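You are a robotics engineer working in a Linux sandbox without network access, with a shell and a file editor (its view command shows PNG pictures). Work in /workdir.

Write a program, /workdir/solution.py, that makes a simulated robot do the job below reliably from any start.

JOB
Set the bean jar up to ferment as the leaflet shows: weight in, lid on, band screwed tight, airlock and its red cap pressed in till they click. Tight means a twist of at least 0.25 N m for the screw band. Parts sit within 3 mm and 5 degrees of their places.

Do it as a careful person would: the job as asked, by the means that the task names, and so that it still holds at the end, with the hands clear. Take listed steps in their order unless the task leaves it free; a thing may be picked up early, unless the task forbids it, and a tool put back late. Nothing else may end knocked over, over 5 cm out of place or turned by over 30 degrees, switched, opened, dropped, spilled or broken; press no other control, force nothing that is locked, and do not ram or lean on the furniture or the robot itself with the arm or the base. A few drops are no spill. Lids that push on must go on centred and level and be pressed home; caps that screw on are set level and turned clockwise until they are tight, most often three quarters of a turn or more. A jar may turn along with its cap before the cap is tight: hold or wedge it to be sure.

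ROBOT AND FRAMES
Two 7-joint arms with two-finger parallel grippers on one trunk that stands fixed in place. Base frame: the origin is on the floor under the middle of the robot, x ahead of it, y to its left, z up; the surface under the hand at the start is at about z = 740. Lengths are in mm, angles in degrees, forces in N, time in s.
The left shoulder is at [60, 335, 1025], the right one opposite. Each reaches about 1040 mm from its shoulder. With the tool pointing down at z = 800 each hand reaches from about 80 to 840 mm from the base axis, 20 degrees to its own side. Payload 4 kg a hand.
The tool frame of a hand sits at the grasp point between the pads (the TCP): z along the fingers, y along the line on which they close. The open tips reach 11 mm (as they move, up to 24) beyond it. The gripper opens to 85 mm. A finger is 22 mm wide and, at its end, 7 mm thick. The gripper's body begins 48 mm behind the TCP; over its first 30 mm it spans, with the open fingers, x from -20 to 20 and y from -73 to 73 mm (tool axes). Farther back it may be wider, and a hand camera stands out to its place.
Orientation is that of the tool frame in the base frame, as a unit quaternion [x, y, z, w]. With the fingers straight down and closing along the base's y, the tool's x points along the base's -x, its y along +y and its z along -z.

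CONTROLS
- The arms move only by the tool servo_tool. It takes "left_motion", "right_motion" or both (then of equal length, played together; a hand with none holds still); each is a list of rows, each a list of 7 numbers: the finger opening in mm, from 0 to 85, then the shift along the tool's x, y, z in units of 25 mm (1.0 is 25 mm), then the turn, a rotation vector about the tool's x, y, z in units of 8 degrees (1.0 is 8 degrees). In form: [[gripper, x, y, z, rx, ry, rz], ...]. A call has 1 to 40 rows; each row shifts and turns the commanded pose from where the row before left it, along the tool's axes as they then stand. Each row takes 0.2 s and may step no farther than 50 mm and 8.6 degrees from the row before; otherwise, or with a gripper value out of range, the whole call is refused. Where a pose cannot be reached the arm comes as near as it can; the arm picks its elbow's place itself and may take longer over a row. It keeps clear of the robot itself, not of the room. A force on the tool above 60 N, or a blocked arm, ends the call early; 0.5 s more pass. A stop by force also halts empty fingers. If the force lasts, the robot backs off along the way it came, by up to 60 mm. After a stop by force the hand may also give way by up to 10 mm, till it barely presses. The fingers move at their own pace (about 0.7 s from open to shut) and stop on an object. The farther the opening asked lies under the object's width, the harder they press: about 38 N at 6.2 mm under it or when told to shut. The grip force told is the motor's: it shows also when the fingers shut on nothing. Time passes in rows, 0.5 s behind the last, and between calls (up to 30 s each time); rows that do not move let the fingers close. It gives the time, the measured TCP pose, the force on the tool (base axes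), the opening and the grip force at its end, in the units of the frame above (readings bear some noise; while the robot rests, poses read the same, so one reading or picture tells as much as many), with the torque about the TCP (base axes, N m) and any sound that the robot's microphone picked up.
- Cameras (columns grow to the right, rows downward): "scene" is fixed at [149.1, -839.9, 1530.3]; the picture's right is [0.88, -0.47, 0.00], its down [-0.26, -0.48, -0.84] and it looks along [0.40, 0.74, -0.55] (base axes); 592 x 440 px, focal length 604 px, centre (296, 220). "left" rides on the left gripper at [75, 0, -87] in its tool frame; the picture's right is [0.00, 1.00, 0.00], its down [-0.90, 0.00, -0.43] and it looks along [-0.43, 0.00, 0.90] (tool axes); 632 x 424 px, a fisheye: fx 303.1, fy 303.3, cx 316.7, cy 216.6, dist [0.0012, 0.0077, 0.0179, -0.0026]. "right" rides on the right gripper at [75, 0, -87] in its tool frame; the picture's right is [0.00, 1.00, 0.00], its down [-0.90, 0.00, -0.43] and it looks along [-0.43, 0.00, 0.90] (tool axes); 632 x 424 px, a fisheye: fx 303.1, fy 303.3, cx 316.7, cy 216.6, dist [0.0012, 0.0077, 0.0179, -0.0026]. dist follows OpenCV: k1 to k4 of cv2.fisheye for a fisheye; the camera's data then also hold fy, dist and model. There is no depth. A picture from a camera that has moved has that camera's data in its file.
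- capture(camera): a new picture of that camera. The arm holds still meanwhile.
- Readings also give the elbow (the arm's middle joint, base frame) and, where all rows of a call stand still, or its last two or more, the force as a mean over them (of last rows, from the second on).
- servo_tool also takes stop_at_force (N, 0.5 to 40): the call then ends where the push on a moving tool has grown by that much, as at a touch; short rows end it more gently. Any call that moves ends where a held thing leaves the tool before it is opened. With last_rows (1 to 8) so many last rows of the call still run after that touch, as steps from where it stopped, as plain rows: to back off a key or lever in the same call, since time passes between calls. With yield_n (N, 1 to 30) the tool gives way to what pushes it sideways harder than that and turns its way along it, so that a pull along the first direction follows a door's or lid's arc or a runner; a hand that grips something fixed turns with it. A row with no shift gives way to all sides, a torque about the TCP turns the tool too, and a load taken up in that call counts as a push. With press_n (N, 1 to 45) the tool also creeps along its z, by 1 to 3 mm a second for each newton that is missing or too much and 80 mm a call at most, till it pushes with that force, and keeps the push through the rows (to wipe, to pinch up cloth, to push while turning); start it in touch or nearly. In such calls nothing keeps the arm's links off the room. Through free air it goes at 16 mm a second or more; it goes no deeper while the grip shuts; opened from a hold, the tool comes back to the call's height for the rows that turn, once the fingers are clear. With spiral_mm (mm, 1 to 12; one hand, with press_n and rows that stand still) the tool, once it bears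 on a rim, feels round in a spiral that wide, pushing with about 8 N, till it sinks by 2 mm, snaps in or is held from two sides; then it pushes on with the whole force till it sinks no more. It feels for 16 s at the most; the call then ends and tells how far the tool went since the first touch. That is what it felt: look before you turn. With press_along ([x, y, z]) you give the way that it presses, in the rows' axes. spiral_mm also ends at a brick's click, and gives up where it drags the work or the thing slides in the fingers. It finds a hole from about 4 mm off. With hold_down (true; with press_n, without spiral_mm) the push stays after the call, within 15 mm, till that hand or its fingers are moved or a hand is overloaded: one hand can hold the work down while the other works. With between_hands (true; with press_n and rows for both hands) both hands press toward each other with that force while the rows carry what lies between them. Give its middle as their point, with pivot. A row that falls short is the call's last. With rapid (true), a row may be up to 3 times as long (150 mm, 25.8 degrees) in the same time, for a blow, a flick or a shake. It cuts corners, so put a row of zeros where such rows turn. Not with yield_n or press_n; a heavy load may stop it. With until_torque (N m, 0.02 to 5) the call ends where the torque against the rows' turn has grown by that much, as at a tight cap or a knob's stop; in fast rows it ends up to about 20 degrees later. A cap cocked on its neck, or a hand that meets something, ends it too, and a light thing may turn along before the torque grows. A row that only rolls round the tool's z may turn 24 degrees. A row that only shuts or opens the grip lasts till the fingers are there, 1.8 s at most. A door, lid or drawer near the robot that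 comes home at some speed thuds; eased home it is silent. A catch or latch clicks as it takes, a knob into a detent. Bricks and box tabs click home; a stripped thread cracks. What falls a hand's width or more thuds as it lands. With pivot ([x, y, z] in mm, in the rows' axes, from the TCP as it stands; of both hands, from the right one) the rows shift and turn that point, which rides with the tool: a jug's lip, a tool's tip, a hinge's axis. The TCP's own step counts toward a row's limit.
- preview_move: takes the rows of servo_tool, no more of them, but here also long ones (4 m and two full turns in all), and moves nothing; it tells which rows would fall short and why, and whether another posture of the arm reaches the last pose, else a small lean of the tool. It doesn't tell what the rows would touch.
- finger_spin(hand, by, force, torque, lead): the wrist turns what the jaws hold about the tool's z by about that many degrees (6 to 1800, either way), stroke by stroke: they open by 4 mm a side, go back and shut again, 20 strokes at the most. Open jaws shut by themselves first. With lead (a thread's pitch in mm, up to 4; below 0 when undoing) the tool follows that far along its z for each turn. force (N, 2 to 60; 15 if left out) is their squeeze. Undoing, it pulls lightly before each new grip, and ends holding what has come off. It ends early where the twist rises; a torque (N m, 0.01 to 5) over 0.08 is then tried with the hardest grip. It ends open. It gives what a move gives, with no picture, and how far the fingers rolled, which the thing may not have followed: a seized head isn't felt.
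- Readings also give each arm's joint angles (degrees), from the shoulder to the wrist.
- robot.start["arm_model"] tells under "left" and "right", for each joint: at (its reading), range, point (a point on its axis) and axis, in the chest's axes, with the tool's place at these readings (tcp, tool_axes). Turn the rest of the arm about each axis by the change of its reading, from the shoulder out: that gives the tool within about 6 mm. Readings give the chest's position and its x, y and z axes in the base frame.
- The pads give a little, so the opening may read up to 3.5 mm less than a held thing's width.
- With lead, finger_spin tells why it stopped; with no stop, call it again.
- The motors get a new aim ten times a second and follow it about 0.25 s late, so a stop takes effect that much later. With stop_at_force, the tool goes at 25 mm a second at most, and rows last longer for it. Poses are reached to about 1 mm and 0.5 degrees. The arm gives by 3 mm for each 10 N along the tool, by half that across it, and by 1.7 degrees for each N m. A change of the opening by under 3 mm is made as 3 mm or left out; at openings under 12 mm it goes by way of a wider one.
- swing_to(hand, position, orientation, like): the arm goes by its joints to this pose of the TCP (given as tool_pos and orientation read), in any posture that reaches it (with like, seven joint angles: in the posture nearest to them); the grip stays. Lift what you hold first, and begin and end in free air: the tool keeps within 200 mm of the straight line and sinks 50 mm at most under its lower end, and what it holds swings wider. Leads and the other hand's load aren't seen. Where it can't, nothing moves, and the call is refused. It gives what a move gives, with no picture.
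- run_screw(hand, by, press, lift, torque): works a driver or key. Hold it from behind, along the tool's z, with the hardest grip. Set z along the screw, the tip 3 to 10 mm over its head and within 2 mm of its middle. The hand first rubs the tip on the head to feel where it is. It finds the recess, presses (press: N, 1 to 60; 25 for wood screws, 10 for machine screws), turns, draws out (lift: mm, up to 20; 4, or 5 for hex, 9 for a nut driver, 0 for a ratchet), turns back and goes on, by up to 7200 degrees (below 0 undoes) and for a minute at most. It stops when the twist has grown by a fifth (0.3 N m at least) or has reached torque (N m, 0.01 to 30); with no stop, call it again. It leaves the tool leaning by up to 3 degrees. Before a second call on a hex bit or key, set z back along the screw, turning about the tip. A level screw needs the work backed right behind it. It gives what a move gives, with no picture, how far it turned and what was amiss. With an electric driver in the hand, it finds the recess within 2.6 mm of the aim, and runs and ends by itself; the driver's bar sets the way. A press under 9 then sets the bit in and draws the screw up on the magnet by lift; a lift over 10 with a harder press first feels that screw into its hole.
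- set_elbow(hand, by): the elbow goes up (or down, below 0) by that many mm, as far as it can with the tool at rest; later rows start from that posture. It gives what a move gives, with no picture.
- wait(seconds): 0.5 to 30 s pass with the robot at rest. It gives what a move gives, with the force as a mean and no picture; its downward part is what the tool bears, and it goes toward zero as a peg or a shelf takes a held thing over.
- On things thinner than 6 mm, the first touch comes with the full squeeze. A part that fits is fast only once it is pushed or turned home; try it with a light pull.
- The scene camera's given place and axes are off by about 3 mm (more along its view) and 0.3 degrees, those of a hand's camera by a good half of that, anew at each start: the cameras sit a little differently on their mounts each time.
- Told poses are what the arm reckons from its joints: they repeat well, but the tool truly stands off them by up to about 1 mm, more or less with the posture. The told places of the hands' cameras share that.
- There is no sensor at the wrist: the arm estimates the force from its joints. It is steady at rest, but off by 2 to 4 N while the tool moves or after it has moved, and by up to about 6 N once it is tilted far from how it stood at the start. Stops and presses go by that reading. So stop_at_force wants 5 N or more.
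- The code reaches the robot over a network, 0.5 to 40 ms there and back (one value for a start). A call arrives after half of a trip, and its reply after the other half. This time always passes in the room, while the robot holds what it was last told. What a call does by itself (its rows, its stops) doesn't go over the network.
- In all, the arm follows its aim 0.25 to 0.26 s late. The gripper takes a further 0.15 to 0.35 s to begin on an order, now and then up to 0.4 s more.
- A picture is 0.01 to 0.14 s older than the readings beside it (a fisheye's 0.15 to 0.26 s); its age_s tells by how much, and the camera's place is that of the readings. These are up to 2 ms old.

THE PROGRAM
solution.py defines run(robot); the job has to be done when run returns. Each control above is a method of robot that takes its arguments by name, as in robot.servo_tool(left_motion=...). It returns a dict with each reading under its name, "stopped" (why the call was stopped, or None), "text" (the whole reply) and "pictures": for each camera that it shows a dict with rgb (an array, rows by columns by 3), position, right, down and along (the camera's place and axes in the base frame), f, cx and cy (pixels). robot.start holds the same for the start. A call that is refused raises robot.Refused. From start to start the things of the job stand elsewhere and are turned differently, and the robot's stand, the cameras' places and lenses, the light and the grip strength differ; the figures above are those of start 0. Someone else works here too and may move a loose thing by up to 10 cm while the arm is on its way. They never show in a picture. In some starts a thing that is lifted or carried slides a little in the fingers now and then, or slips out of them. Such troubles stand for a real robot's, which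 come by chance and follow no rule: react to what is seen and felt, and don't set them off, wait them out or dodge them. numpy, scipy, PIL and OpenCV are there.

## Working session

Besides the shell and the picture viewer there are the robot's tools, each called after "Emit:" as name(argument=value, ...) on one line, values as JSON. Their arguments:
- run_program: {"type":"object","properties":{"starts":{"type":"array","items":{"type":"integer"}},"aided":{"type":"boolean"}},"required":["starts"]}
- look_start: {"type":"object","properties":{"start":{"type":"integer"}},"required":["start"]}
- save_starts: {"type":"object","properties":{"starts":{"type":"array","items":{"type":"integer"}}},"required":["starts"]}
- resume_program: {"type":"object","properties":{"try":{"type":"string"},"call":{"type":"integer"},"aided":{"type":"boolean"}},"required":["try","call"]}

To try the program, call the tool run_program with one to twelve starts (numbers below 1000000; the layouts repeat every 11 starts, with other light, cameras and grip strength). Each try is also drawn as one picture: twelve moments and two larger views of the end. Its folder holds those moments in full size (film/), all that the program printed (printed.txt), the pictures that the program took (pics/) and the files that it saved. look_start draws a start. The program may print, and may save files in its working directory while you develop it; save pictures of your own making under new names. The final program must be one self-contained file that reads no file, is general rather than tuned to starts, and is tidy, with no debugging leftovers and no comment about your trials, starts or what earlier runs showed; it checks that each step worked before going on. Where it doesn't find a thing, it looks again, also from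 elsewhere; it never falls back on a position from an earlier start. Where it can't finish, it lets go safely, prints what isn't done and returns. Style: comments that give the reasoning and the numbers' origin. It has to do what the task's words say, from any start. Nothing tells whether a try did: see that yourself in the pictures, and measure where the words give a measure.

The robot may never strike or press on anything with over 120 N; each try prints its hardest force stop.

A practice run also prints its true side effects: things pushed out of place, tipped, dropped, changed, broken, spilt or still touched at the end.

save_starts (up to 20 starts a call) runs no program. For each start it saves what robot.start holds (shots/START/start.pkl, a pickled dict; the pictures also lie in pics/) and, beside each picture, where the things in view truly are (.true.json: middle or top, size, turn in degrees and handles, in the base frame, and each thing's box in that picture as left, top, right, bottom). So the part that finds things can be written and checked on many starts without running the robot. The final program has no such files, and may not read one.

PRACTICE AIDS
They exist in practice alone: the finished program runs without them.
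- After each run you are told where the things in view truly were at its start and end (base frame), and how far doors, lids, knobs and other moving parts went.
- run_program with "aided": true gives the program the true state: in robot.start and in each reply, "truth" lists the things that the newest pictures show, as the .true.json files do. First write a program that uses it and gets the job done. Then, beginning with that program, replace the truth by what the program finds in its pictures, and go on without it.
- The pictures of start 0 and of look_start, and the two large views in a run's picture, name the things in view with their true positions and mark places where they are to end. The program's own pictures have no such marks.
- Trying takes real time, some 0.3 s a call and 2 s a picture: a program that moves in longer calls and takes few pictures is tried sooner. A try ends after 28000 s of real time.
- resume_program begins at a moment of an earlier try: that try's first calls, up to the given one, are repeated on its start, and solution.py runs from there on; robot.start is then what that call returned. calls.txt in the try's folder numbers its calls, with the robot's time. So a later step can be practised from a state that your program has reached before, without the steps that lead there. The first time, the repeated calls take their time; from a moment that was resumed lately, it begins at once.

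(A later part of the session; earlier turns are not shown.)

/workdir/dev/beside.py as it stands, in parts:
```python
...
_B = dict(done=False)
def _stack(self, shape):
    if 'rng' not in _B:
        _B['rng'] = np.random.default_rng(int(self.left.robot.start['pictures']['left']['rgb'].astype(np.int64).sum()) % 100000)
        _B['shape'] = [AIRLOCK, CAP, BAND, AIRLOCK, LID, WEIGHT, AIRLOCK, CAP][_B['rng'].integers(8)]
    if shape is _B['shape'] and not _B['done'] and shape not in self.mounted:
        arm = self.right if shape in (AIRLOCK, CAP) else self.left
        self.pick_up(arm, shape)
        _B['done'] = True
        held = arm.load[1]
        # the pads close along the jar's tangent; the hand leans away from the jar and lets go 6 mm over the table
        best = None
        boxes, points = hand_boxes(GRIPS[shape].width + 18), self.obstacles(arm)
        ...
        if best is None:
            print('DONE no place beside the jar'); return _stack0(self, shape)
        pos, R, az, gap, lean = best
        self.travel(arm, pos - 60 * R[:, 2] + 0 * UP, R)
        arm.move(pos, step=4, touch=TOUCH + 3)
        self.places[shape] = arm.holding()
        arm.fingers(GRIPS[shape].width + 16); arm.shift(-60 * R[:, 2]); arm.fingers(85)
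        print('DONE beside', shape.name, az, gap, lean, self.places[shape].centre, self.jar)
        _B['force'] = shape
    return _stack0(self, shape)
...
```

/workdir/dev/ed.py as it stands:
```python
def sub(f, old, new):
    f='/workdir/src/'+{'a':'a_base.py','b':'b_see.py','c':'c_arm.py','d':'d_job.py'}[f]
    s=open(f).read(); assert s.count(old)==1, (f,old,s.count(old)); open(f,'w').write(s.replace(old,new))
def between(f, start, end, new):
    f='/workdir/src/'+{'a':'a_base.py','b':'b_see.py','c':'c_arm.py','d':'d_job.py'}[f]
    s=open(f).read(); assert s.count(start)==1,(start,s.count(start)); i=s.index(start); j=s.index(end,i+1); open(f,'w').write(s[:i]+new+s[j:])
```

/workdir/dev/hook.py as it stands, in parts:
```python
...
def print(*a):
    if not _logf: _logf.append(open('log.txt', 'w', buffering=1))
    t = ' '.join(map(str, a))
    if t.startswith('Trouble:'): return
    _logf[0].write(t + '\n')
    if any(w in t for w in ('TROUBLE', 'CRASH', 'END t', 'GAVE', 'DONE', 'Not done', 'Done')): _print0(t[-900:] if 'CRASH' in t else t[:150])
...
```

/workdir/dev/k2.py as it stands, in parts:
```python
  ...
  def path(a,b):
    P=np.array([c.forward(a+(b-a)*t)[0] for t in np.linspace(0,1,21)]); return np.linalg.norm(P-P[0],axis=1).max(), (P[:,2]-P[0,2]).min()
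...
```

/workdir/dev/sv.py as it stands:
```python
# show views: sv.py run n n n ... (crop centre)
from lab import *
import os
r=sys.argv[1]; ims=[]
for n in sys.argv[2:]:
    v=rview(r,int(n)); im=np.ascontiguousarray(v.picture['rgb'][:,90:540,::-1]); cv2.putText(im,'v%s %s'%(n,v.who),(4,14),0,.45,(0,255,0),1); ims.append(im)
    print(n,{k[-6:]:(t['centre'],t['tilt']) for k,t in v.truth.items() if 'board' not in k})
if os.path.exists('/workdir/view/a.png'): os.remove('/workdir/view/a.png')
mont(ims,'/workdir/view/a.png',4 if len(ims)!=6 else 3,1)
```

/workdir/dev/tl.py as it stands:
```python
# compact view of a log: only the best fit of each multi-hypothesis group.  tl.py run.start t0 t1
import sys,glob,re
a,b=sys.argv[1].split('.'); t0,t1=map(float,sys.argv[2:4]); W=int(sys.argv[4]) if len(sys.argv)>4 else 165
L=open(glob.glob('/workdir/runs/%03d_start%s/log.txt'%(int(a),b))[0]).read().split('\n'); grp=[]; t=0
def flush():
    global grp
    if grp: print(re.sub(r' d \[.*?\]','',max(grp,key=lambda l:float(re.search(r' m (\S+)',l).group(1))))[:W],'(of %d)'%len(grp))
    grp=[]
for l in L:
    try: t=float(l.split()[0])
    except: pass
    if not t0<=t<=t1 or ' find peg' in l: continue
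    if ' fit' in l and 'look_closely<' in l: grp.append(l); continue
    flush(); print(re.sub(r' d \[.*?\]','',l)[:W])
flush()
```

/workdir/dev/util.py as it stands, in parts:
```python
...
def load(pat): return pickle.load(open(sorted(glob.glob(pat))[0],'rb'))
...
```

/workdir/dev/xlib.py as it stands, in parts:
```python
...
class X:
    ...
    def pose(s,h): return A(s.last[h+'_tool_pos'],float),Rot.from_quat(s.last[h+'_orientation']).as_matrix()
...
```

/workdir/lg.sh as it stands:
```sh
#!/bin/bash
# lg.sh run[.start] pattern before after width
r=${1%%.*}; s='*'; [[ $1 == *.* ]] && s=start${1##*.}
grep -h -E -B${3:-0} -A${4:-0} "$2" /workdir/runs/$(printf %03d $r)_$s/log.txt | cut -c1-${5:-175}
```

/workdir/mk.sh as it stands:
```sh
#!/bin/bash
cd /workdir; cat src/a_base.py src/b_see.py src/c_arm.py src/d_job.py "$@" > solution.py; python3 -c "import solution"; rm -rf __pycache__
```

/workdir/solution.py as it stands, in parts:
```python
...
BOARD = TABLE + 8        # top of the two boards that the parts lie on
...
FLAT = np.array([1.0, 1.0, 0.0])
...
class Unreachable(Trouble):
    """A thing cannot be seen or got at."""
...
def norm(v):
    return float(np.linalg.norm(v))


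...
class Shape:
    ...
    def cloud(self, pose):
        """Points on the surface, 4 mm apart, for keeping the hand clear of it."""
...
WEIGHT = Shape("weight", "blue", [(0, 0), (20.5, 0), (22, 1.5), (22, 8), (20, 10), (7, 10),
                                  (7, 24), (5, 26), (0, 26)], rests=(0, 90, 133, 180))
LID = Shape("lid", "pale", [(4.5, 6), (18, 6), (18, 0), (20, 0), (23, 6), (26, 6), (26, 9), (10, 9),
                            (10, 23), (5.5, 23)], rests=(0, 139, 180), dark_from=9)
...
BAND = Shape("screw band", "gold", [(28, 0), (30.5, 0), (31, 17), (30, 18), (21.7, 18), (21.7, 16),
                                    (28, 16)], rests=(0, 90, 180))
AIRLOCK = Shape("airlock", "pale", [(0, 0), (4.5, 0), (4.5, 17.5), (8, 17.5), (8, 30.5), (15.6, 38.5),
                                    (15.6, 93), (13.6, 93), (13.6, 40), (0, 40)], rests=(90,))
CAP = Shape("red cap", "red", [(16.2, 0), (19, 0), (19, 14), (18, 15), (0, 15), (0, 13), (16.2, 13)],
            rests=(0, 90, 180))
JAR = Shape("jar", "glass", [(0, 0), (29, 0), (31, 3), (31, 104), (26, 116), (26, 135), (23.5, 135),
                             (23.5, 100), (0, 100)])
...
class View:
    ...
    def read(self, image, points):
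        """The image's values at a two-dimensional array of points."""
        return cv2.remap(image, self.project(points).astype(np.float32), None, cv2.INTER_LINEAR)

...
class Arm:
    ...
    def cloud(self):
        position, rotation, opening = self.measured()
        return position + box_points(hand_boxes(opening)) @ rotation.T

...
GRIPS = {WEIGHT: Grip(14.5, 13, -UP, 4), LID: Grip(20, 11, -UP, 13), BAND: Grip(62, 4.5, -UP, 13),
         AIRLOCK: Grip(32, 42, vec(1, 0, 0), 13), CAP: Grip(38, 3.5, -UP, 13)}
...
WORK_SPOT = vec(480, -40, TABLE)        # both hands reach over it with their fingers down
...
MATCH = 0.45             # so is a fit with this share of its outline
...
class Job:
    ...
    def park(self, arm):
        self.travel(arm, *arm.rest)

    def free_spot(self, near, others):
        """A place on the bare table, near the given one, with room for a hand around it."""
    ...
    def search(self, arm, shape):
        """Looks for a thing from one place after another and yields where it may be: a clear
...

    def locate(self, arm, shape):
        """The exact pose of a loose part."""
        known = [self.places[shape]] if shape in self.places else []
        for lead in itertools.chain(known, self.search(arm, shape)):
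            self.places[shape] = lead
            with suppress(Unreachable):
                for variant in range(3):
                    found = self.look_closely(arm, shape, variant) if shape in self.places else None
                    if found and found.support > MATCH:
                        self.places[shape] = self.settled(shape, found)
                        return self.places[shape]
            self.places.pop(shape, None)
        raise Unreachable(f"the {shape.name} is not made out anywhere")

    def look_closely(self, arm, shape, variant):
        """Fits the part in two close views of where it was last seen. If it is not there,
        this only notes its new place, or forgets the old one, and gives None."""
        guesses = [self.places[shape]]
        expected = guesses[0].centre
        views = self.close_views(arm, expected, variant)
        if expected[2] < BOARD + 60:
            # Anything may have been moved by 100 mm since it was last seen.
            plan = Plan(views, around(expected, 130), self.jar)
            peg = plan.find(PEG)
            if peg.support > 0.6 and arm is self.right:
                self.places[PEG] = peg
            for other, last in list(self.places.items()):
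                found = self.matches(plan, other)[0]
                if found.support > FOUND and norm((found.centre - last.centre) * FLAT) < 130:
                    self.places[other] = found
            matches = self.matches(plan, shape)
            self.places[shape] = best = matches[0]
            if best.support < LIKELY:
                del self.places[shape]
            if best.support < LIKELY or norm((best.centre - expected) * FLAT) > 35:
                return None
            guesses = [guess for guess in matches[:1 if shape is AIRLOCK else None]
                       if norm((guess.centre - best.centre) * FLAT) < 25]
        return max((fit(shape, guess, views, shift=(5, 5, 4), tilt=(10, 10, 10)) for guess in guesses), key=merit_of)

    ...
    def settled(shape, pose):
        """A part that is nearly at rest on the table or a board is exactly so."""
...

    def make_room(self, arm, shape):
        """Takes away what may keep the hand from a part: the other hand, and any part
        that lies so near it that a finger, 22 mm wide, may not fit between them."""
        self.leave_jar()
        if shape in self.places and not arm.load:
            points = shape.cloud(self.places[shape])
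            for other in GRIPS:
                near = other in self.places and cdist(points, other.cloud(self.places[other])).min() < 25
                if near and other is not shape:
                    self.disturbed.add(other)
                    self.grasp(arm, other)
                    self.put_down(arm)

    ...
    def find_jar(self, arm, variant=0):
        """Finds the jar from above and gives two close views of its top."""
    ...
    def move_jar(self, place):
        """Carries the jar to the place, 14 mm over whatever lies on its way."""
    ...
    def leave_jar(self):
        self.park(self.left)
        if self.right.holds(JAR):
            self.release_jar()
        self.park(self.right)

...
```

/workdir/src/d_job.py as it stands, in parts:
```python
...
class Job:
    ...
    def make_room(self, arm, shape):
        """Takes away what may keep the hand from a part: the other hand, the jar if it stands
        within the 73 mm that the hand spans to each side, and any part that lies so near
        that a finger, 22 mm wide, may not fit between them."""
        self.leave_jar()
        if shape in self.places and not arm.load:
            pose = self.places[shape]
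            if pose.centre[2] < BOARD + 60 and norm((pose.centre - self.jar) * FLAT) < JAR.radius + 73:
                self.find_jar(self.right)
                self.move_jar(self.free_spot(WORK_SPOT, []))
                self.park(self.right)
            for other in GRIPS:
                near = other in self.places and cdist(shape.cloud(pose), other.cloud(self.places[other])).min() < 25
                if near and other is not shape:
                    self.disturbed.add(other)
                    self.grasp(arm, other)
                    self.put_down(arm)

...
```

```bash
cd /workdir && python3 - <<'E'
import sys; sys.path.insert(0,'dev')
from ed import *
between('d','    def locate(self, arm, shape):','    def look_closely(self, arm, shape, variant):','''    def beside_jar(self, pose):
        """Whether a part lies on the table within 73 mm of the jar: what a hand spans to each side."""
        return pose.centre[2] < BOARD + 60 and norm((pose.centre - self.jar) * FLAT) < JAR.radius + 73

    def locate(self, arm, shape):
        """The exact pose of a loose part."""
        last = self.places.get(shape)
        for lead in itertools.chain([last] if last else [], self.search(arm, shape)):
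            self.places[shape] = lead
            with suppress(Unreachable):
                for variant in range(3):
                    found = self.look_closely(arm, shape, variant) if shape in self.places else None
                    if found and found.support > MATCH:
                        self.places[shape] = self.settled(shape, found)
                        return self.places[shape]
            if lead is not last and self.beside_jar(lead):
                self.places[shape] = lead
                raise Unreachable(f"the jar keeps the {arm.side} hand from a clear look at the {shape.name}")
            self.places.pop(shape, None)
        raise Unreachable(f"the {shape.name} is not made out anywhere")

''')
between('d','    def make_room(self, arm, shape):','            for other in GRIPS:','''    def make_room(self, arm, shape):
        """Takes away what may keep the hand from a part: the other hand, the jar, and any
        part that lies so near it that a finger, 22 mm wide, may not fit between them."""
        self.leave_jar()
        if shape in self.places and not arm.load:
            points = shape.cloud(self.places[shape])
            if self.beside_jar(self.places[shape]):
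                self.find_jar(self.right)
                self.move_jar(self.free_spot(WORK_SPOT, []))
                self.park(self.right)
''')
sub('d','cdist(shape.cloud(pose), other.cloud(self.places[other]))','cdist(points, other.cloud(self.places[other]))')
E
awk 'length>120' src/*.py
python3 - <<'E'
# second rig: the part is let go beside the jar from a little height, on any side, and its place is forgotten
s=open('/workdir/dev/beside.py').read()
s=s.replace("_B['force'] = shape","_B['force'] = shape if _B['rng'].random() < 0.3 else None\n        self.disturbed.add(shape)\n        if _B['rng'].random() < 0.5: del self.places[shape]")
s=s.replace("[AIRLOCK, CAP, BAND, AIRLOCK, LID, WEIGHT, AIRLOCK, CAP]","[AIRLOCK, CAP, BAND, CAP, LID, WEIGHT, AIRLOCK, CAP]")
open('/workdir/dev/beside2.py','w').write(s)
E
./mk.sh dev/hook.py dev/beside2.py; ls -la solution.py
```

```text
-rw-r--r-- 1 agent agent 98122 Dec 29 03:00 solution.py
```

Emit:
run_program(starts=[4,8,0,1,5,12,13,14,17,18,20,21], aided=true)

```text
start 4: the program ran to its end; ended at 760 s after 516 calls; force stops 0; side effects: none; picture: runs/047_start4/film.png
truly, at the start (base frame, mm): bean jar middle [661.0, -13.0, 807.0], turned -105.0 degrees; pickle weight middle [766.0, 251.0, 761.0], turned 171.0 degrees; vented lid middle [582.0, 176.0, 759.0], turned 99.0 degrees; screw band middle [727.0, 125.0, 757.0], turned 172.0 degrees; airlock middle [710.0, -279.0, 764.0], turned 137.0 degrees; airlock cap middle [793.0, -138.0, 752.0], turned -126.0 degrees
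truly, at the end (base frame, mm): bean jar middle [661.0, -13.0, 807.0], turned -118.0 degrees; pickle weight middle [662.0, -14.0, 855.0], turned -133.0 degrees; vented lid middle [661.0, -13.0, 880.0], turned 98.0 degrees; screw band middle [661.0, -13.0, 871.0], turned -13.0 degrees; airlock middle [661.0, -13.0, 920.0], turned -146.0 degrees; airlock cap middle [662.0, -13.0, 964.0], turned -120.0 degrees; pale green peg board middle [676.0, -231.0, 754.0], turned -96.0 degrees; pale green board middle [680.0, 164.0, 744.0], turned -79.0 degrees
DONE beside weight 15 3 20 [532.5 -22.4 761.0] [479.6 -37.0 807.5]
 127.2 #88 TROUBLE grasp<pick_up: forced
 232.0 #153 TROUBLE aim<put_on: the jar is no longer where it was
 541.8 #352 TROUBLE grasp<pick_up: the airlock is no longer where it was
 648.2 #433 TROUBLE travel<put_down: the red cap slipped out of the fingers
Done: the jar is set up to ferment.
END t 760 calls 516 pics 113

start 8: the program ran to its end; ended at 671 s after 446 calls; force stops 0; side effects: none; picture: runs/047_start8/film.png
truly, at the start (base frame, mm): bean jar middle [677.0, -80.0, 807.0], turned -83.0 degrees; pickle weight middle [707.0, 84.0, 761.0], turned 102.0 degrees; vented lid middle [785.0, 209.0, 759.0], turned 65.0 degrees; screw band middle [583.0, 75.0, 755.0], turned -46.0 degrees; airlock middle [651.0, -363.0, 764.0], turned -16.0 degrees; airlock cap middle [713.0, -303.0, 755.0], turned -138.0 degrees
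truly, at the end (base frame, mm): bean jar middle [676.0, -80.0, 807.0], turned -101.0 degrees; pickle weight middle [677.0, -79.0, 855.0], turned 102.0 degrees; vented lid middle [676.0, -79.0, 880.0], turned 61.0 degrees; screw band middle [676.0, -80.0, 871.0], turned 109.0 degrees; airlock middle [676.0, -79.0, 921.0], turned -97.0 degrees; airlock cap middle [677.0, -79.0, 964.0], turned -79.0 degrees; pale green peg board middle [689.0, -265.0, 754.0], turned -96.0 degrees; pale green board middle [698.0, 146.0, 744.0], turned -91.0 degrees
 144.8 #104 TROUBLE travel<hover: the lid slipped out of the fingers
DONE beside red cap 120 3 30 [452.0 -17.8 757.0] [477.5 -65.1 807.5]
 467.8 #303 TROUBLE grasp<pick_up: forced
Done: the jar is set up to ferment.
END t 671 calls 446 pics 89

start 0: the program ran to its end; ended at 586 s after 379 calls; force stops 0; side effects: none; picture: runs/047_start0/film.png
truly, at the start (base frame, mm): bean jar middle [660.0, -24.0, 807.0], turned -70.0 degrees; pickle weight middle [619.0, 216.0, 761.0], turned -174.0 degrees; vented lid middle [674.0, 282.0, 759.0], turned 83.0 degrees; screw band middle [584.0, 119.0, 755.0], turned -170.0 degrees; airlock middle [653.0, -143.0, 764.0], turned -107.0 degrees; airlock cap middle [732.0, -229.0, 755.0], turned -171.0 degrees; pale green peg board middle [685.0, -196.0, 754.0], turned -95.0 degrees; pale green board middle [698.0, 182.0, 744.0], turned -99.0 degrees
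truly, at the end (base frame, mm): bean jar middle [660.0, -22.0, 807.0], turned -68.0 degrees; pickle weight middle [661.0, -23.0, 855.0], turned 90.0 degrees; vented lid middle [660.0, -22.0, 880.0], turned 64.0 degrees; screw band middle [660.0, -22.0, 871.0], turned 16.0 degrees; airlock middle [660.0, -22.0, 920.0], turned -108.0 degrees; airlock cap middle [660.0, -22.0, 964.0], turned -148.0 degrees; pale green peg board middle [685.0, -196.0, 754.0], turned -95.0 degrees; pale green board middle [698.0, 182.0, 744.0], turned -99.0 degrees
DONE beside weight 15 3 20 [534.1 -24.7 760.0] [480.2 -39.3 807.5]
Done: the jar is set up to ferment.
END t 586 calls 379 pics 79

start 1: the program ran to its end; ended at 656 s after 426 calls; force stops 0; side effects: none; picture: runs/047_start1/film.png
truly, at the start (base frame, mm): bean jar middle [657.0, -65.0, 807.0], turned -110.0 degrees; pickle weight middle [725.0, 83.0, 761.0], turned -40.0 degrees; vented lid middle [785.0, 192.0, 759.0], turned 16.0 degrees; screw band middle [577.0, 122.0, 757.0], turned 121.0 degrees; airlock middle [648.0, -342.0, 764.0], turned 165.0 degrees; airlock cap middle [740.0, -255.0, 755.0], turned 86.0 degrees; pale green board middle [689.0, 114.0, 744.0], turned -93.0 degrees; pale green peg board middle [655.0, -258.0, 754.0], turned -102.0 degrees
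truly, at the end (base frame, mm): bean jar middle [657.0, -64.0, 807.0], turned -108.0 degrees; pickle weight middle [658.0, -64.0, 855.0], turned -38.0 degrees; vented lid middle [656.0, -65.0, 880.0], turned -6.0 degrees; screw band middle [657.0, -64.0, 871.0], turned -23.0 degrees; airlock middle [656.0, -65.0, 920.0], turned -99.0 degrees; airlock cap middle [656.0, -65.0, 964.0], turned 76.0 degrees; pale green peg board middle [655.0, -258.0, 754.0], turned -102.0 degrees; pale green board middle [689.0, 114.0, 744.0], turned -93.0 degrees
DONE beside screw band 15 3 20 [540.9 -23.9 760.0] [479.2 -40.4 807.5]
 211.2 #153 TROUBLE grasp<pick_up: forced
Done: the jar is set up to ferment.
END t 656 calls 426 pics 91

start 5: the program ran to its end; ended at 593 s after 380 calls; force stops 0; side effects: none; picture: runs/047_start5/film.png
truly, at the start (base frame, mm): bean jar middle [710.0, -114.0, 807.0], turned -80.0 degrees; pickle weight middle [864.0, 28.0, 759.0], turned -165.0 degrees; vented lid middle [710.0, 179.0, 759.0], turned 178.0 degrees; screw band middle [682.0, 24.0, 757.0], turned -164.0 degrees; airlock middle [711.0, -376.0, 764.0], turned 42.0 degrees; airlock cap middle [781.0, -325.0, 755.0], turned 180.0 degrees; pale green peg board middle [742.0, -282.0, 754.0], turned -89.0 degrees
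truly, at the end (base frame, mm): bean jar middle [710.0, -113.0, 807.0], turned -80.0 degrees; pickle weight middle [710.0, -113.0, 855.0], turned -106.0 degrees; vented lid middle [710.0, -113.0, 880.0], turned 166.0 degrees; screw band middle [710.0, -113.0, 871.0], turned 21.0 degrees; airlock middle [710.0, -113.0, 921.0], turned -110.0 degrees; airlock cap middle [710.0, -113.0, 964.0], turned 81.0 degrees; pale green peg board middle [742.0, -282.0, 754.0], turned -89.0 degrees; pale green board middle [746.0, 110.0, 744.0], turned -90.0 degrees
DONE beside red cap 330 3 30 [525.0 -66.4 760.3] [480.1 -40.4 807.5]
Done: the jar is set up to ferment.
END t 593 calls 380 pics 81

start 12: the program ran to its end; ended at 589 s after 374 calls; force stops 0; side effects: none; picture: runs/047_start12/film.png
truly, at the start (base frame, mm): bean jar middle [657.0, -65.0, 807.0], turned -110.0 degrees; pickle weight middle [725.0, 83.0, 761.0], turned -40.0 degrees; vented lid middle [785.0, 192.0, 759.0], turned 16.0 degrees; screw band middle [577.0, 122.0, 757.0], turned 121.0 degrees; airlock middle [648.0, -342.0, 764.0], turned 165.0 degrees; airlock cap middle [740.0, -255.0, 755.0], turned 86.0 degrees; pale green board middle [689.0, 114.0, 744.0], turned -93.0 degrees; pale green peg board middle [655.0, -258.0, 754.0], turned -102.0 degrees
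truly, at the end (base frame, mm): bean jar middle [656.0, -66.0, 807.0], turned -110.0 degrees; pickle weight middle [656.0, -66.0, 855.0], turned -40.0 degrees; vented lid middle [656.0, -65.0, 880.0], turned 10.0 degrees; screw band middle [656.0, -66.0, 871.0], turned -83.0 degrees; airlock middle [656.0, -65.0, 920.0], turned -99.0 degrees; airlock cap middle [656.0, -65.0, 964.0], turned 158.0 degrees; pale green peg board middle [655.0, -258.0, 754.0], turned -102.0 degrees; pale green board middle [689.0, 114.0, 744.0], turned -93.0 degrees
  95.8 #67 TROUBLE grasp<pick_up: the weight is no longer where it was
DONE beside red cap 150 3 30 [436.3 -12.5 759.2] [481.2 -39.9 807.5]
Done: the jar is set up to ferment.
END t 589 calls 374 pics 81

start 13: the program ran to its end; ended at 733 s after 498 calls; force stops 0; side effects: none; picture: runs/047_start13/film.png
truly, at the start (base frame, mm): bean jar middle [729.0, -91.0, 807.0], turned -74.0 degrees; pickle weight middle [770.0, 90.0, 761.0], turned -16.0 degrees; vented lid middle [627.0, 19.0, 756.0], turned -161.0 degrees; screw band middle [669.0, 142.0, 757.0], turned 18.0 degrees; airlock middle [743.0, -195.0, 764.0], turned -109.0 degrees; airlock cap middle [708.0, -350.0, 755.0], turned 172.0 degrees; pale green peg board middle [730.0, -272.0, 754.0], turned -94.0 degrees
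truly, at the end (base frame, mm): bean jar middle [727.0, -90.0, 807.0], turned -72.0 degrees; pickle weight middle [728.0, -90.0, 855.0], turned -15.0 degrees; vented lid middle [727.0, -90.0, 880.0], turned 126.0 degrees; screw band middle [727.0, -90.0, 871.0], turned -74.0 degrees; airlock middle [727.0, -90.0, 920.0], turned -105.0 degrees; airlock cap middle [727.0, -90.0, 964.0], turned 168.0 degrees; pale green peg board middle [730.0, -272.0, 754.0], turned -94.0 degrees; pale green board middle [746.0, 110.0, 744.0], turned -90.0 degrees
 180.7 #130 TROUBLE grasp<pick_up: the screw band is no longer where it was
DONE beside screw band 45 3 20 [515.0 -3.6 760.7] [468.7 -49.6 807.5]
 233.2 #172 TROUBLE grasp<pick_up: forced
 592.1 #393 TROUBLE travel<hover: the red cap slipped out of the fingers
Done: the jar is set up to ferment.
END t 733 calls 498 pics 107

start 14: the program ran to its end; ended at 640 s after 424 calls; force stops 0; side effects: none; picture: runs/047_start14/film.png
truly, at the start (base frame, mm): bean jar middle [675.0, -85.0, 807.0], turned -100.0 degrees; pickle weight middle [702.0, 56.0, 761.0], turned -118.0 degrees; vented lid middle [761.0, 174.0, 759.0], turned -16.0 degrees; screw band middle [581.0, 15.0, 755.0], turned -164.0 degrees; airlock middle [677.0, -331.0, 764.0], turned 150.0 degrees; airlock cap middle [600.0, -197.0, 755.0], turned 26.0 degrees; pale green peg board middle [647.0, -282.0, 754.0], turned -97.0 degrees; pale green board middle [697.0, 91.0, 744.0], turned -92.0 degrees
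truly, at the end (base frame, mm): bean jar middle [676.0, -83.0, 807.0], turned -101.0 degrees; pickle weight middle [675.0, -83.0, 855.0], turned -126.0 degrees; vented lid middle [676.0, -83.0, 880.0], turned 31.0 degrees; screw band middle [676.0, -83.0, 871.0], turned -17.0 degrees; airlock middle [676.0, -83.0, 920.0], turned -130.0 degrees; airlock cap middle [676.0, -83.0, 964.0], turned -68.0 degrees; pale green peg board middle [647.0, -282.0, 754.0], turned -97.0 degrees; pale green board middle [697.0, 91.0, 744.0], turned -92.0 degrees
 143.0 #100 TROUBLE grasp<pick_up: the lid is no longer where it was
 345.9 #213 TROUBLE swing<travel: the airlock slipped out of the fingers
DONE beside red cap 270 3 30 [425.6 -125.1 756.6] [426.3 -72.1 807.5]
Done: the jar is set up to ferment.
END t 640 calls 424 pics 91

start 17: the program ran to its end; ended at 610 s after 401 calls; force stops 0; side effects: none; picture: runs/047_start17/film.png
truly, at the start (base frame, mm): bean jar middle [660.0, -59.0, 807.0], turned -81.0 degrees; pickle weight middle [616.0, 89.0, 761.0], turned -116.0 degrees; vented lid middle [758.0, 255.0, 759.0], turned 121.0 degrees; screw band middle [604.0, 188.0, 757.0], turned -15.0 degrees; airlock middle [646.0, -342.0, 764.0], turned 5.0 degrees; airlock cap middle [607.0, -228.0, 755.0], turned 135.0 degrees; pale green peg board middle [696.0, -240.0, 754.0], turned -90.0 degrees; pale green board middle [689.0, 171.0, 744.0], turned -93.0 degrees
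truly, at the end (base frame, mm): bean jar middle [660.0, -59.0, 807.0], turned -80.0 degrees; pickle weight middle [660.0, -58.0, 855.0], turned -116.0 degrees; vented lid middle [660.0, -59.0, 880.0], turned 114.0 degrees; screw band middle [660.0, -59.0, 871.0], turned 162.0 degrees; airlock middle [660.0, -59.0, 920.0], turned -107.0 degrees; airlock cap middle [660.0, -58.0, 964.0], turned 155.0 degrees; pale green peg board middle [696.0, -240.0, 754.0], turned -90.0 degrees; pale green board middle [689.0, 171.0, 744.0], turned -93.0 degrees
DONE beside airlock 15 3 10 [557.9 -17.1 765.1] [480.6 -38.9 807.5]
 345.0 #211 TROUBLE grasp<pick_up: forced
Done: the jar is set up to ferment.
END t 610 calls 401 pics 84

start 18: the program ran to its end; ended at 829 s after 537 calls; force stops 0; side effects: none; picture: runs/047_start18/film.png
truly, at the start (base frame, mm): bean jar middle [711.0, 39.0, 807.0], turned -110.0 degrees; pickle weight middle [845.0, 106.0, 758.0], turned -99.0 degrees; vented lid middle [707.0, 261.0, 759.0], turned 72.0 degrees; screw band middle [655.0, 170.0, 757.0], turned -171.0 degrees; airlock middle [706.0, -254.0, 764.0], turned 56.0 degrees; airlock cap middle [625.0, -151.0, 753.0], turned -80.0 degrees
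truly, at the end (base frame, mm): bean jar middle [710.0, 38.0, 807.0], turned -112.0 degrees; pickle weight middle [710.0, 38.0, 855.0], turned -33.0 degrees; vented lid middle [710.0, 38.0, 880.0], turned 56.0 degrees; screw band middle [710.0, 38.0, 871.0], turned 0.0 degrees; airlock middle [710.0, 38.0, 920.0], turned 125.0 degrees; airlock cap middle [710.0, 38.0, 964.0], turned -81.0 degrees; pale green board middle [727.0, 203.0, 744.0], turned -86.0 degrees; pale green peg board middle [746.0, -190.0, 754.0], turned -90.0 degrees
 105.6 #72 TROUBLE put_down<pick_up: the weight slipped out of the fingers
DONE beside weight 105 3 20 [465.5 13.3 759.7] [479.8 -40.5 807.5]
 257.5 #166 TROUBLE grasp<pick_up: the weight slipped out of the fingers
 567.3 #341 TROUBLE travel<travel: the airlock slipped out of the fingers
Done: the jar is set up to ferment.
END t 829 calls 537 pics 114

start 20: the program ran to its end; ended at 710 s after 486 calls; force stops 0; side effects: none; picture: runs/047_start20/film.png
truly, at the start (base frame, mm): bean jar middle [690.0, -15.0, 807.0], turned -83.0 degrees; pickle weight middle [704.0, 149.0, 761.0], turned -20.0 degrees; vented lid middle [732.0, 269.0, 759.0], turned 105.0 degrees; screw band middle [604.0, 129.0, 757.0], turned -35.0 degrees; airlock middle [575.0, -249.0, 764.0], turned 36.0 degrees; airlock cap middle [662.0, -168.0, 755.0], turned -97.0 degrees; pale green board middle [664.0, 195.0, 744.0], turned -78.0 degrees; pale green peg board middle [681.0, -252.0, 754.0], turned -97.0 degrees
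truly, at the end (base frame, mm): bean jar middle [692.0, -14.0, 807.0], turned -83.0 degrees; pickle weight middle [693.0, -14.0, 855.0], turned -19.0 degrees; vented lid middle [692.0, -13.0, 880.0], turned 92.0 degrees; screw band middle [692.0, -14.0, 871.0], turned -140.0 degrees; airlock middle [692.0, -13.0, 920.0], turned -109.0 degrees; airlock cap middle [692.0, -13.0, 964.0], turned -117.0 degrees; pale green board middle [664.0, 195.0, 744.0], turned -78.0 degrees; pale green peg board middle [681.0, -252.0, 754.0], turned -97.0 degrees
DONE beside screw band 60 3 20 [511.1 17.1 760.8] [479.1 -39.6 807.5]
 212.4 #154 TROUBLE grasp<pick_up: forced
Done: the jar is set up to ferment.
END t 710 calls 486 pics 98

start 21: the program ran to its end; ended at 613 s after 387 calls; force stops 0; side effects: none; picture: runs/047_start21/film.png
truly, at the start (base frame, mm): bean jar middle [723.0, -169.0, 807.0], turned -66.0 degrees; pickle weight middle [623.0, 40.0, 758.0], turned 5.0 degrees; vented lid middle [740.0, 145.0, 759.0], turned -100.0 degrees; screw band middle [765.0, -12.0, 757.0], turned -171.0 degrees; airlock middle [716.0, -359.0, 764.0], turned 43.0 degrees; airlock cap middle [695.0, -267.0, 755.0], turned -155.0 degrees
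truly, at the end (base frame, mm): bean jar middle [724.0, -166.0, 807.0], turned -65.0 degrees; pickle weight middle [724.0, -166.0, 855.0], turned -25.0 degrees; vented lid middle [724.0, -166.0, 880.0], turned -101.0 degrees; screw band middle [724.0, -166.0, 871.0], turned 15.0 degrees; airlock middle [724.0, -166.0, 920.0], turned -123.0 degrees; airlock cap middle [724.0, -166.0, 964.0], turned 101.0 degrees; pale green peg board middle [743.0, -339.0, 754.0], turned -89.0 degrees
DONE beside red cap 120 3 30 [450.0 3.1 757.6] [477.2 -42.7 807.5]
 472.4 #290 TROUBLE travel<put_down: there is no room for the right hand where it is needed
Done: the jar is set up to ferment.
END t 613 calls 387 pics 79
```

```bash
cd /workdir && cp final_v6.py solution.py && rm -rf src_v7 && cp -r src src_v7; for s in 4 8; do echo == $s; python3 - <<E
import pickle,glob
last=None
for f in sorted(glob.glob('/workdir/runs/047_start$s/v*.pkl')):
    d=pickle.load(open(f,'rb')); t=d['truth'].get('bean jar')
    if t:
        k=(tuple(t['centre']),t.get('turn',t.get('turned')),t.get('tilt'))
        if last is None or abs(k[0][0]-last[0][0])+abs(k[0][1]-last[0][1])>4 or abs((k[1] or 0)-(last[1] or 0))>2: print(f[-8:],d['side'],d['who'],k); last=k
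E
done; ./lg.sh 47.21 "no room" 6 3 200
```

```text
== 4
v000.pkl left overlook<survey ((661.0, -13.0, 807.0), None, 0)
v008.pkl right set_jar_down<release_jar ((480.0, -38.0, 821.0), None, 0)
v028.pkl right set_jar_down<release_jar ((429.0, -92.0, 811.0), None, 10)
v029.pkl left close_views<look_closely ((434.0, -76.0, 807.0), None, 0)
v069.pkl right set_jar_down<release_jar ((480.0, -41.0, 821.0), None, 0)
v110.pkl right set_jar_down<release_jar ((660.0, -14.0, 821.0), None, 0)
== 8
v000.pkl left overlook<survey ((677.0, -80.0, 807.0), None, 0)
v008.pkl right set_jar_down<release_jar ((476.0, -50.0, 811.0), None, 8)
v009.pkl right take_jar<hold_jar ((479.0, -62.0, 807.0), None, 0)
v051.pkl right close_views<top_views ((477.0, -66.0, 807.0), None, 0)
v068.pkl right set_jar_down<release_jar ((519.0, -110.0, 836.0), None, 0)
v086.pkl right set_jar_down<release_jar ((676.0, -80.0, 815.0), None, 0)
 442.9   grasp red cap pos [438.0 3.9 768.8] cam az 130 lean 24 askew 24 width 38 (14.6 s)
 464.1   fit83 red cap grasp<pick_up v[57] s 0.95 m 69 c [443.4 -0.8 747.5] d [0.9 0.5 -0.0] tilt 0.2 err [-0.6 0.2 0.5]
 468.1   fit84 red cap grasp<pick_up v[58] s 1.00 m 92 c [443.5 -0.3 747.7] d [1.1 1.0 0.2] tilt 0.2 err [-0.5 0.7 0.7]
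 472.4   fit85 red cap lies_straight<pick_up v[59] s 1.00 m 65 c [441.8 -1.9 803.0] d [-0.1 -0.1 0.1] tilt 0.3 err [-0.2 0.1 0.0]
 472.4   fit86 red cap lies_straight<pick_up v[59] s 0.97 m 64 c [441.9 -1.9 803.0] d [-0.0 -0.2 0.1] tilt 0.4 err [-0.1 0.1 0.0]
 472.4   fit87 red cap lies_straight<pick_up v[59] s 0.97 m 63 c [441.9 -1.9 803.0] d [-0.0 -0.2 0.1] tilt 0.5 err [-0.1 0.1 0.0]
 472.4 #290 TROUBLE travel<put_down: there is no room for the right hand where it is needed
 484.4   fit88 red cap lies_straight<pick_up v[60] s 0.94 m 63 c [439.7 -279.2 998.9] d [-0.4 0.1 -0.0] tilt 25.3 err [-0.3 -0.2 -0.1] tt 26
 484.4   fit89 red cap lies_straight<pick_up v[60] s 0.94 m 58 c [439.7 -279.2 998.7] d [-0.4 0.2 -0.2] tilt 26.8 err [-0.3 -0.2 -0.3] tt 26
 484.4   fit90 red cap lies_straight<pick_up v[60] s 0.94 m 57 c [439.7 -279.2 998.6] d [-0.4 0.2 -0.3] tilt 26.9 err [-0.3 -0.2 -0.4] tt 26
```

```bash
cd /workdir && python3 dev/tl.py 47.8 40 80 210; echo; python3 dev/tl.py 47.4 160 235 210 | grep -v "lies_straight\|grasp<"; echo; grep -h "set_jar_down<" runs/04[1-7]_*/log.txt | grep -E "tt [0-9]+" | cut -c1-190 | sed 's/set_jar_down<release_jar//' | head -40; grep -h "set_jar_down<" runs/04[1-7]_*/log.txt | grep fit | wc -l
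```

```text
  43.1   fit1 jar     sight_jar<take_jar v[4] s 0.79 m 92 c [679.1 -80.7 807.6] tilt 0.1 err [2.1 -0.7 0.6]
  46.2   fit2 jar     sight_jar<take_jar v[5] s 0.76 m 116 c [678.5 -80.8 807.4] tilt 0.1 err [1.5 -0.8 0.4]
  48.7   fit3 jar     sight_jar<take_jar v[6] s 0.70 m 92 c [678.7 -80.5 807.4] tilt 0.1 err [1.7 -0.5 0.4]
  51.3   fit4 jar     sight_jar<take_jar v[7] s 0.73 m 103 c [678.9 -80.4 807.3] tilt 0.1 err [1.9 -0.4 0.3]
  60.3   fit5 jar     set_jar_down<release_jar v[8] s 0.30 m -72 c [474.1 -46.8 825.9] tilt 10.7 err [-1.9 3.2 14.9] tt 8
  67.1   fit6 jar     sight_jar<take_jar v[9] s 0.68 m 14 c [481.8 -55.8 807.0] tilt 0.0 err [2.8 6.2 0.0]
  70.4   fit7 jar     sight_jar<take_jar v[10] s 0.81 m 93 c [480.3 -62.6 806.9] tilt 0.1 err [1.3 -0.6 -0.1]
  72.8   fit8 jar     sight_jar<take_jar v[11] s 0.79 m 88 c [480.4 -62.8 806.9] tilt 0.0 err [1.4 -0.8 -0.1]
  75.3   fit9 jar     sight_jar<take_jar v[12] s 0.83 m 134 c [480.3 -63.3 806.7] tilt 0.0 err [1.3 -1.3 -0.3]

 168.8   fit69 jar     sight_jar<take_jar v[24] s 0.74 m 101 c [478.9 -36.6 807.8] tilt 0.0 err [-0.1 0.4 0.8]
 171.8   fit70 jar     sight_jar<take_jar v[25] s 0.71 m 99 c [479.1 -36.8 807.8] tilt 0.0 err [0.1 0.2 0.8]
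 174.3   fit71 jar     sight_jar<take_jar v[26] s 0.68 m 105 c [479.2 -36.9 807.7] tilt 0.1 err [0.2 0.1 0.7]
 176.8   fit72 jar     sight_jar<take_jar v[27] s 0.66 m 73 c [479.4 -36.2 808.1] tilt 0.2 err [0.4 0.8 1.1]
 185.1   fit73 jar     set_jar_down<release_jar v[28] s 0.35 m -66 c [425.2 -96.5 843.2] tilt 6.2 err [-3.8 -4.5 32.2] tt 10
 206.6   fit74 weight  look_closely<locate v[29, 30] s 0.80 m 188 c [532.0 -22.0 753.5] tilt 0.2 err [0.0 0.0 0.5] (of 26)
 206.6   grasp weight pos [532.0 -22.0 777.3] cam az -40 lean 0 askew 0 width 14 (0.2 s)
 232.0   fit108 jar     sight_jar<aim v[34] s 0.06 m -116 c [418.7 -110.2 807.5] tilt 0.0 err [-15.3 -34.2 0.5]
 232.0 #153 TROUBLE aim<put_on: the jar is no longer where it was

 643.7   fit197 ew band  v[87] s 0.33 m -57 c [719.6 -171.1 878.2] d [-2.0 -5.9 -10.7] tilt 1.3 err [-4.4 -4.1 4.2] tt 6
 502.8   fit87 ew band  v[69] s 0.73 m 131 c [659.7 -20.8 882.8] d [0.8 2.9 -1.9] tilt 0.2 err [-0.3 0.2 -0.2] tt 1
  58.5   fit5 jar      v[8] s 0.39 m -56 c [482.9 -38.8 833.8] d [0.7 2.1 9.3] tilt 4.3 err [-0.1 6.2 24.8] tt 3
  60.2   fit5 jar      v[8] s 0.68 m 90 c [479.7 -39.0 821.8] d [0.0 0.2 1.3] tilt 0.7 err [-1.3 -0.0 0.8] tt 1
  60.8   fit5 jar      v[8] s 0.82 m 103 c [481.2 -40.5 816.2] d [-0.1 -1.1 -4.1] tilt 1.2 err [0.2 -0.5 1.2] tt 1
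 506.7   fit83 ew band  v[66] s 0.76 m 123 c [724.9 -162.4 882.8] d [1.7 4.6 -1.9] tilt 2.4 err [-0.1 0.6 -0.2] tt 4
  57.4   fit5 jar      v[8] s 0.66 m 96 c [479.6 -39.0 822.7] d [0.1 0.9 1.5] tilt 0.7 err [-0.4 -0.0 1.7] tt 1
  68.5   fit5 jar      v[8] s 0.29 m -80 c [483.2 -38.3 830.6] d [0.8 2.3 6.7] tilt 9.1 err [-1.8 2.7 20.6] tt 5
  61.2   fit5 jar      v[8] s 0.75 m 117 c [480.6 -39.0 820.3] d [0.4 0.9 -1.4] tilt 2.6 err [-0.4 -0.0 0.3] tt 3
  59.1   fit5 jar      v[8] s 0.70 m 88 c [479.9 -40.5 820.6] d [0.1 -0.2 1.4] tilt 0.8 err [-0.1 -0.5 0.6] tt 1
  59.3   fit5 jar      v[8] s 0.31 m -89 c [471.6 -48.3 830.3] d [0.0 0.5 6.7] tilt 6.4 err [-2.4 7.7 19.3] tt 10
  57.7   fit5 jar      v[8] s 0.79 m 101 c [431.2 -61.2 822.3] d [-0.0 -0.6 1.3] tilt 2.5 err [2.2 -2.2 0.3] tt 3
 461.2   fit86 ew band  v[63] s 0.74 m 122 c [520.7 -109.9 899.9] d [0.0 0.9 0.0] tilt 0.9 err [-0.3 0.1 -0.1] tt 1
  58.1   fit5 jar      v[8] s 0.79 m 123 c [481.6 -38.2 820.1] d [0.1 0.8 -0.7] tilt 0.9 err [-0.4 -0.2 1.1] tt 2
 534.7   fit118 ew band  v[76] s 0.73 m 119 c [722.6 -170.4 879.3] d [-0.1 -0.3 -6.2] tilt 2.2 err [-0.4 -0.4 0.3] tt 1
 322.8   fit125 grommet  v[56] s 0.22 m -33 c [420.6 -109.8 914.9] d [-0.0 -0.1 -1.5] tilt 0.6 err [-2.4 -5.8 25.9] tt 11
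  59.0   fit5 jar      v[8] s 0.71 m 88 c [480.2 -39.1 821.4] d [0.1 0.1 1.2] tilt 0.8 err [0.2 -0.1 0.4] tt 1
  69.0   fit5 jar      v[8] s 0.77 m 88 c [478.6 -40.6 819.0] d [0.4 0.6 -1.6] tilt 1.7 err [-0.4 -0.6 1.0] tt 2
 588.3   fit127 ew band  v[76] s 0.74 m 122 c [724.2 -163.4 882.3] d [1.7 3.9 -1.9] tilt 3.5 err [0.2 -0.4 0.3] tt 4
 185.1   fit73 jar      v[28] s 0.35 m -66 c [425.2 -96.5 843.2] d [4.6 12.8 7.8] tilt 6.2 err [-3.8 -4.5 32.2] tt 10
  60.3   fit5 jar      v[8] s 0.30 m -72 c [474.1 -46.8 825.9] d [1.4 4.0 0.5] tilt 10.7 err [-1.9 3.2 14.9] tt 8
143
```

```bash
cd /workdir/dev && python3 sv.py 47.8 7 8 9 | cut -c1-60; cp ../view/a.png ../view/b.png; python3 sv.py 47.4 27 28 29 | cut -c1-60; python3 - <<'E'
import cv2,numpy as np
a=cv2.imread('/workdir/view/a.png');b=cv2.imread('/workdir/view/b.png')
cv2.imwrite('/workdir/view/c.png',np.vstack([b[:,:1350],a[:,:1350]]))
E
```

```text
7 {'an jar': ([677.0, -80.0, 807.0], 0), 'weight': ([707.0, 
8 {'an jar': ([476.0, -50.0, 811.0], 8), 'weight': ([707.0, 
9 {'an jar': ([479.0, -62.0, 807.0], 0), 'weight': ([707.0, 
27 {'an jar': ([479.0, -37.0, 807.0], 0), 'weight': ([532.0,
28 {'an jar': ([429.0, -92.0, 811.0], 10), 'weight': ([532.0
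29 {'an jar': ([434.0, -76.0, 807.0], 0), 'weight': ([532.0,
```

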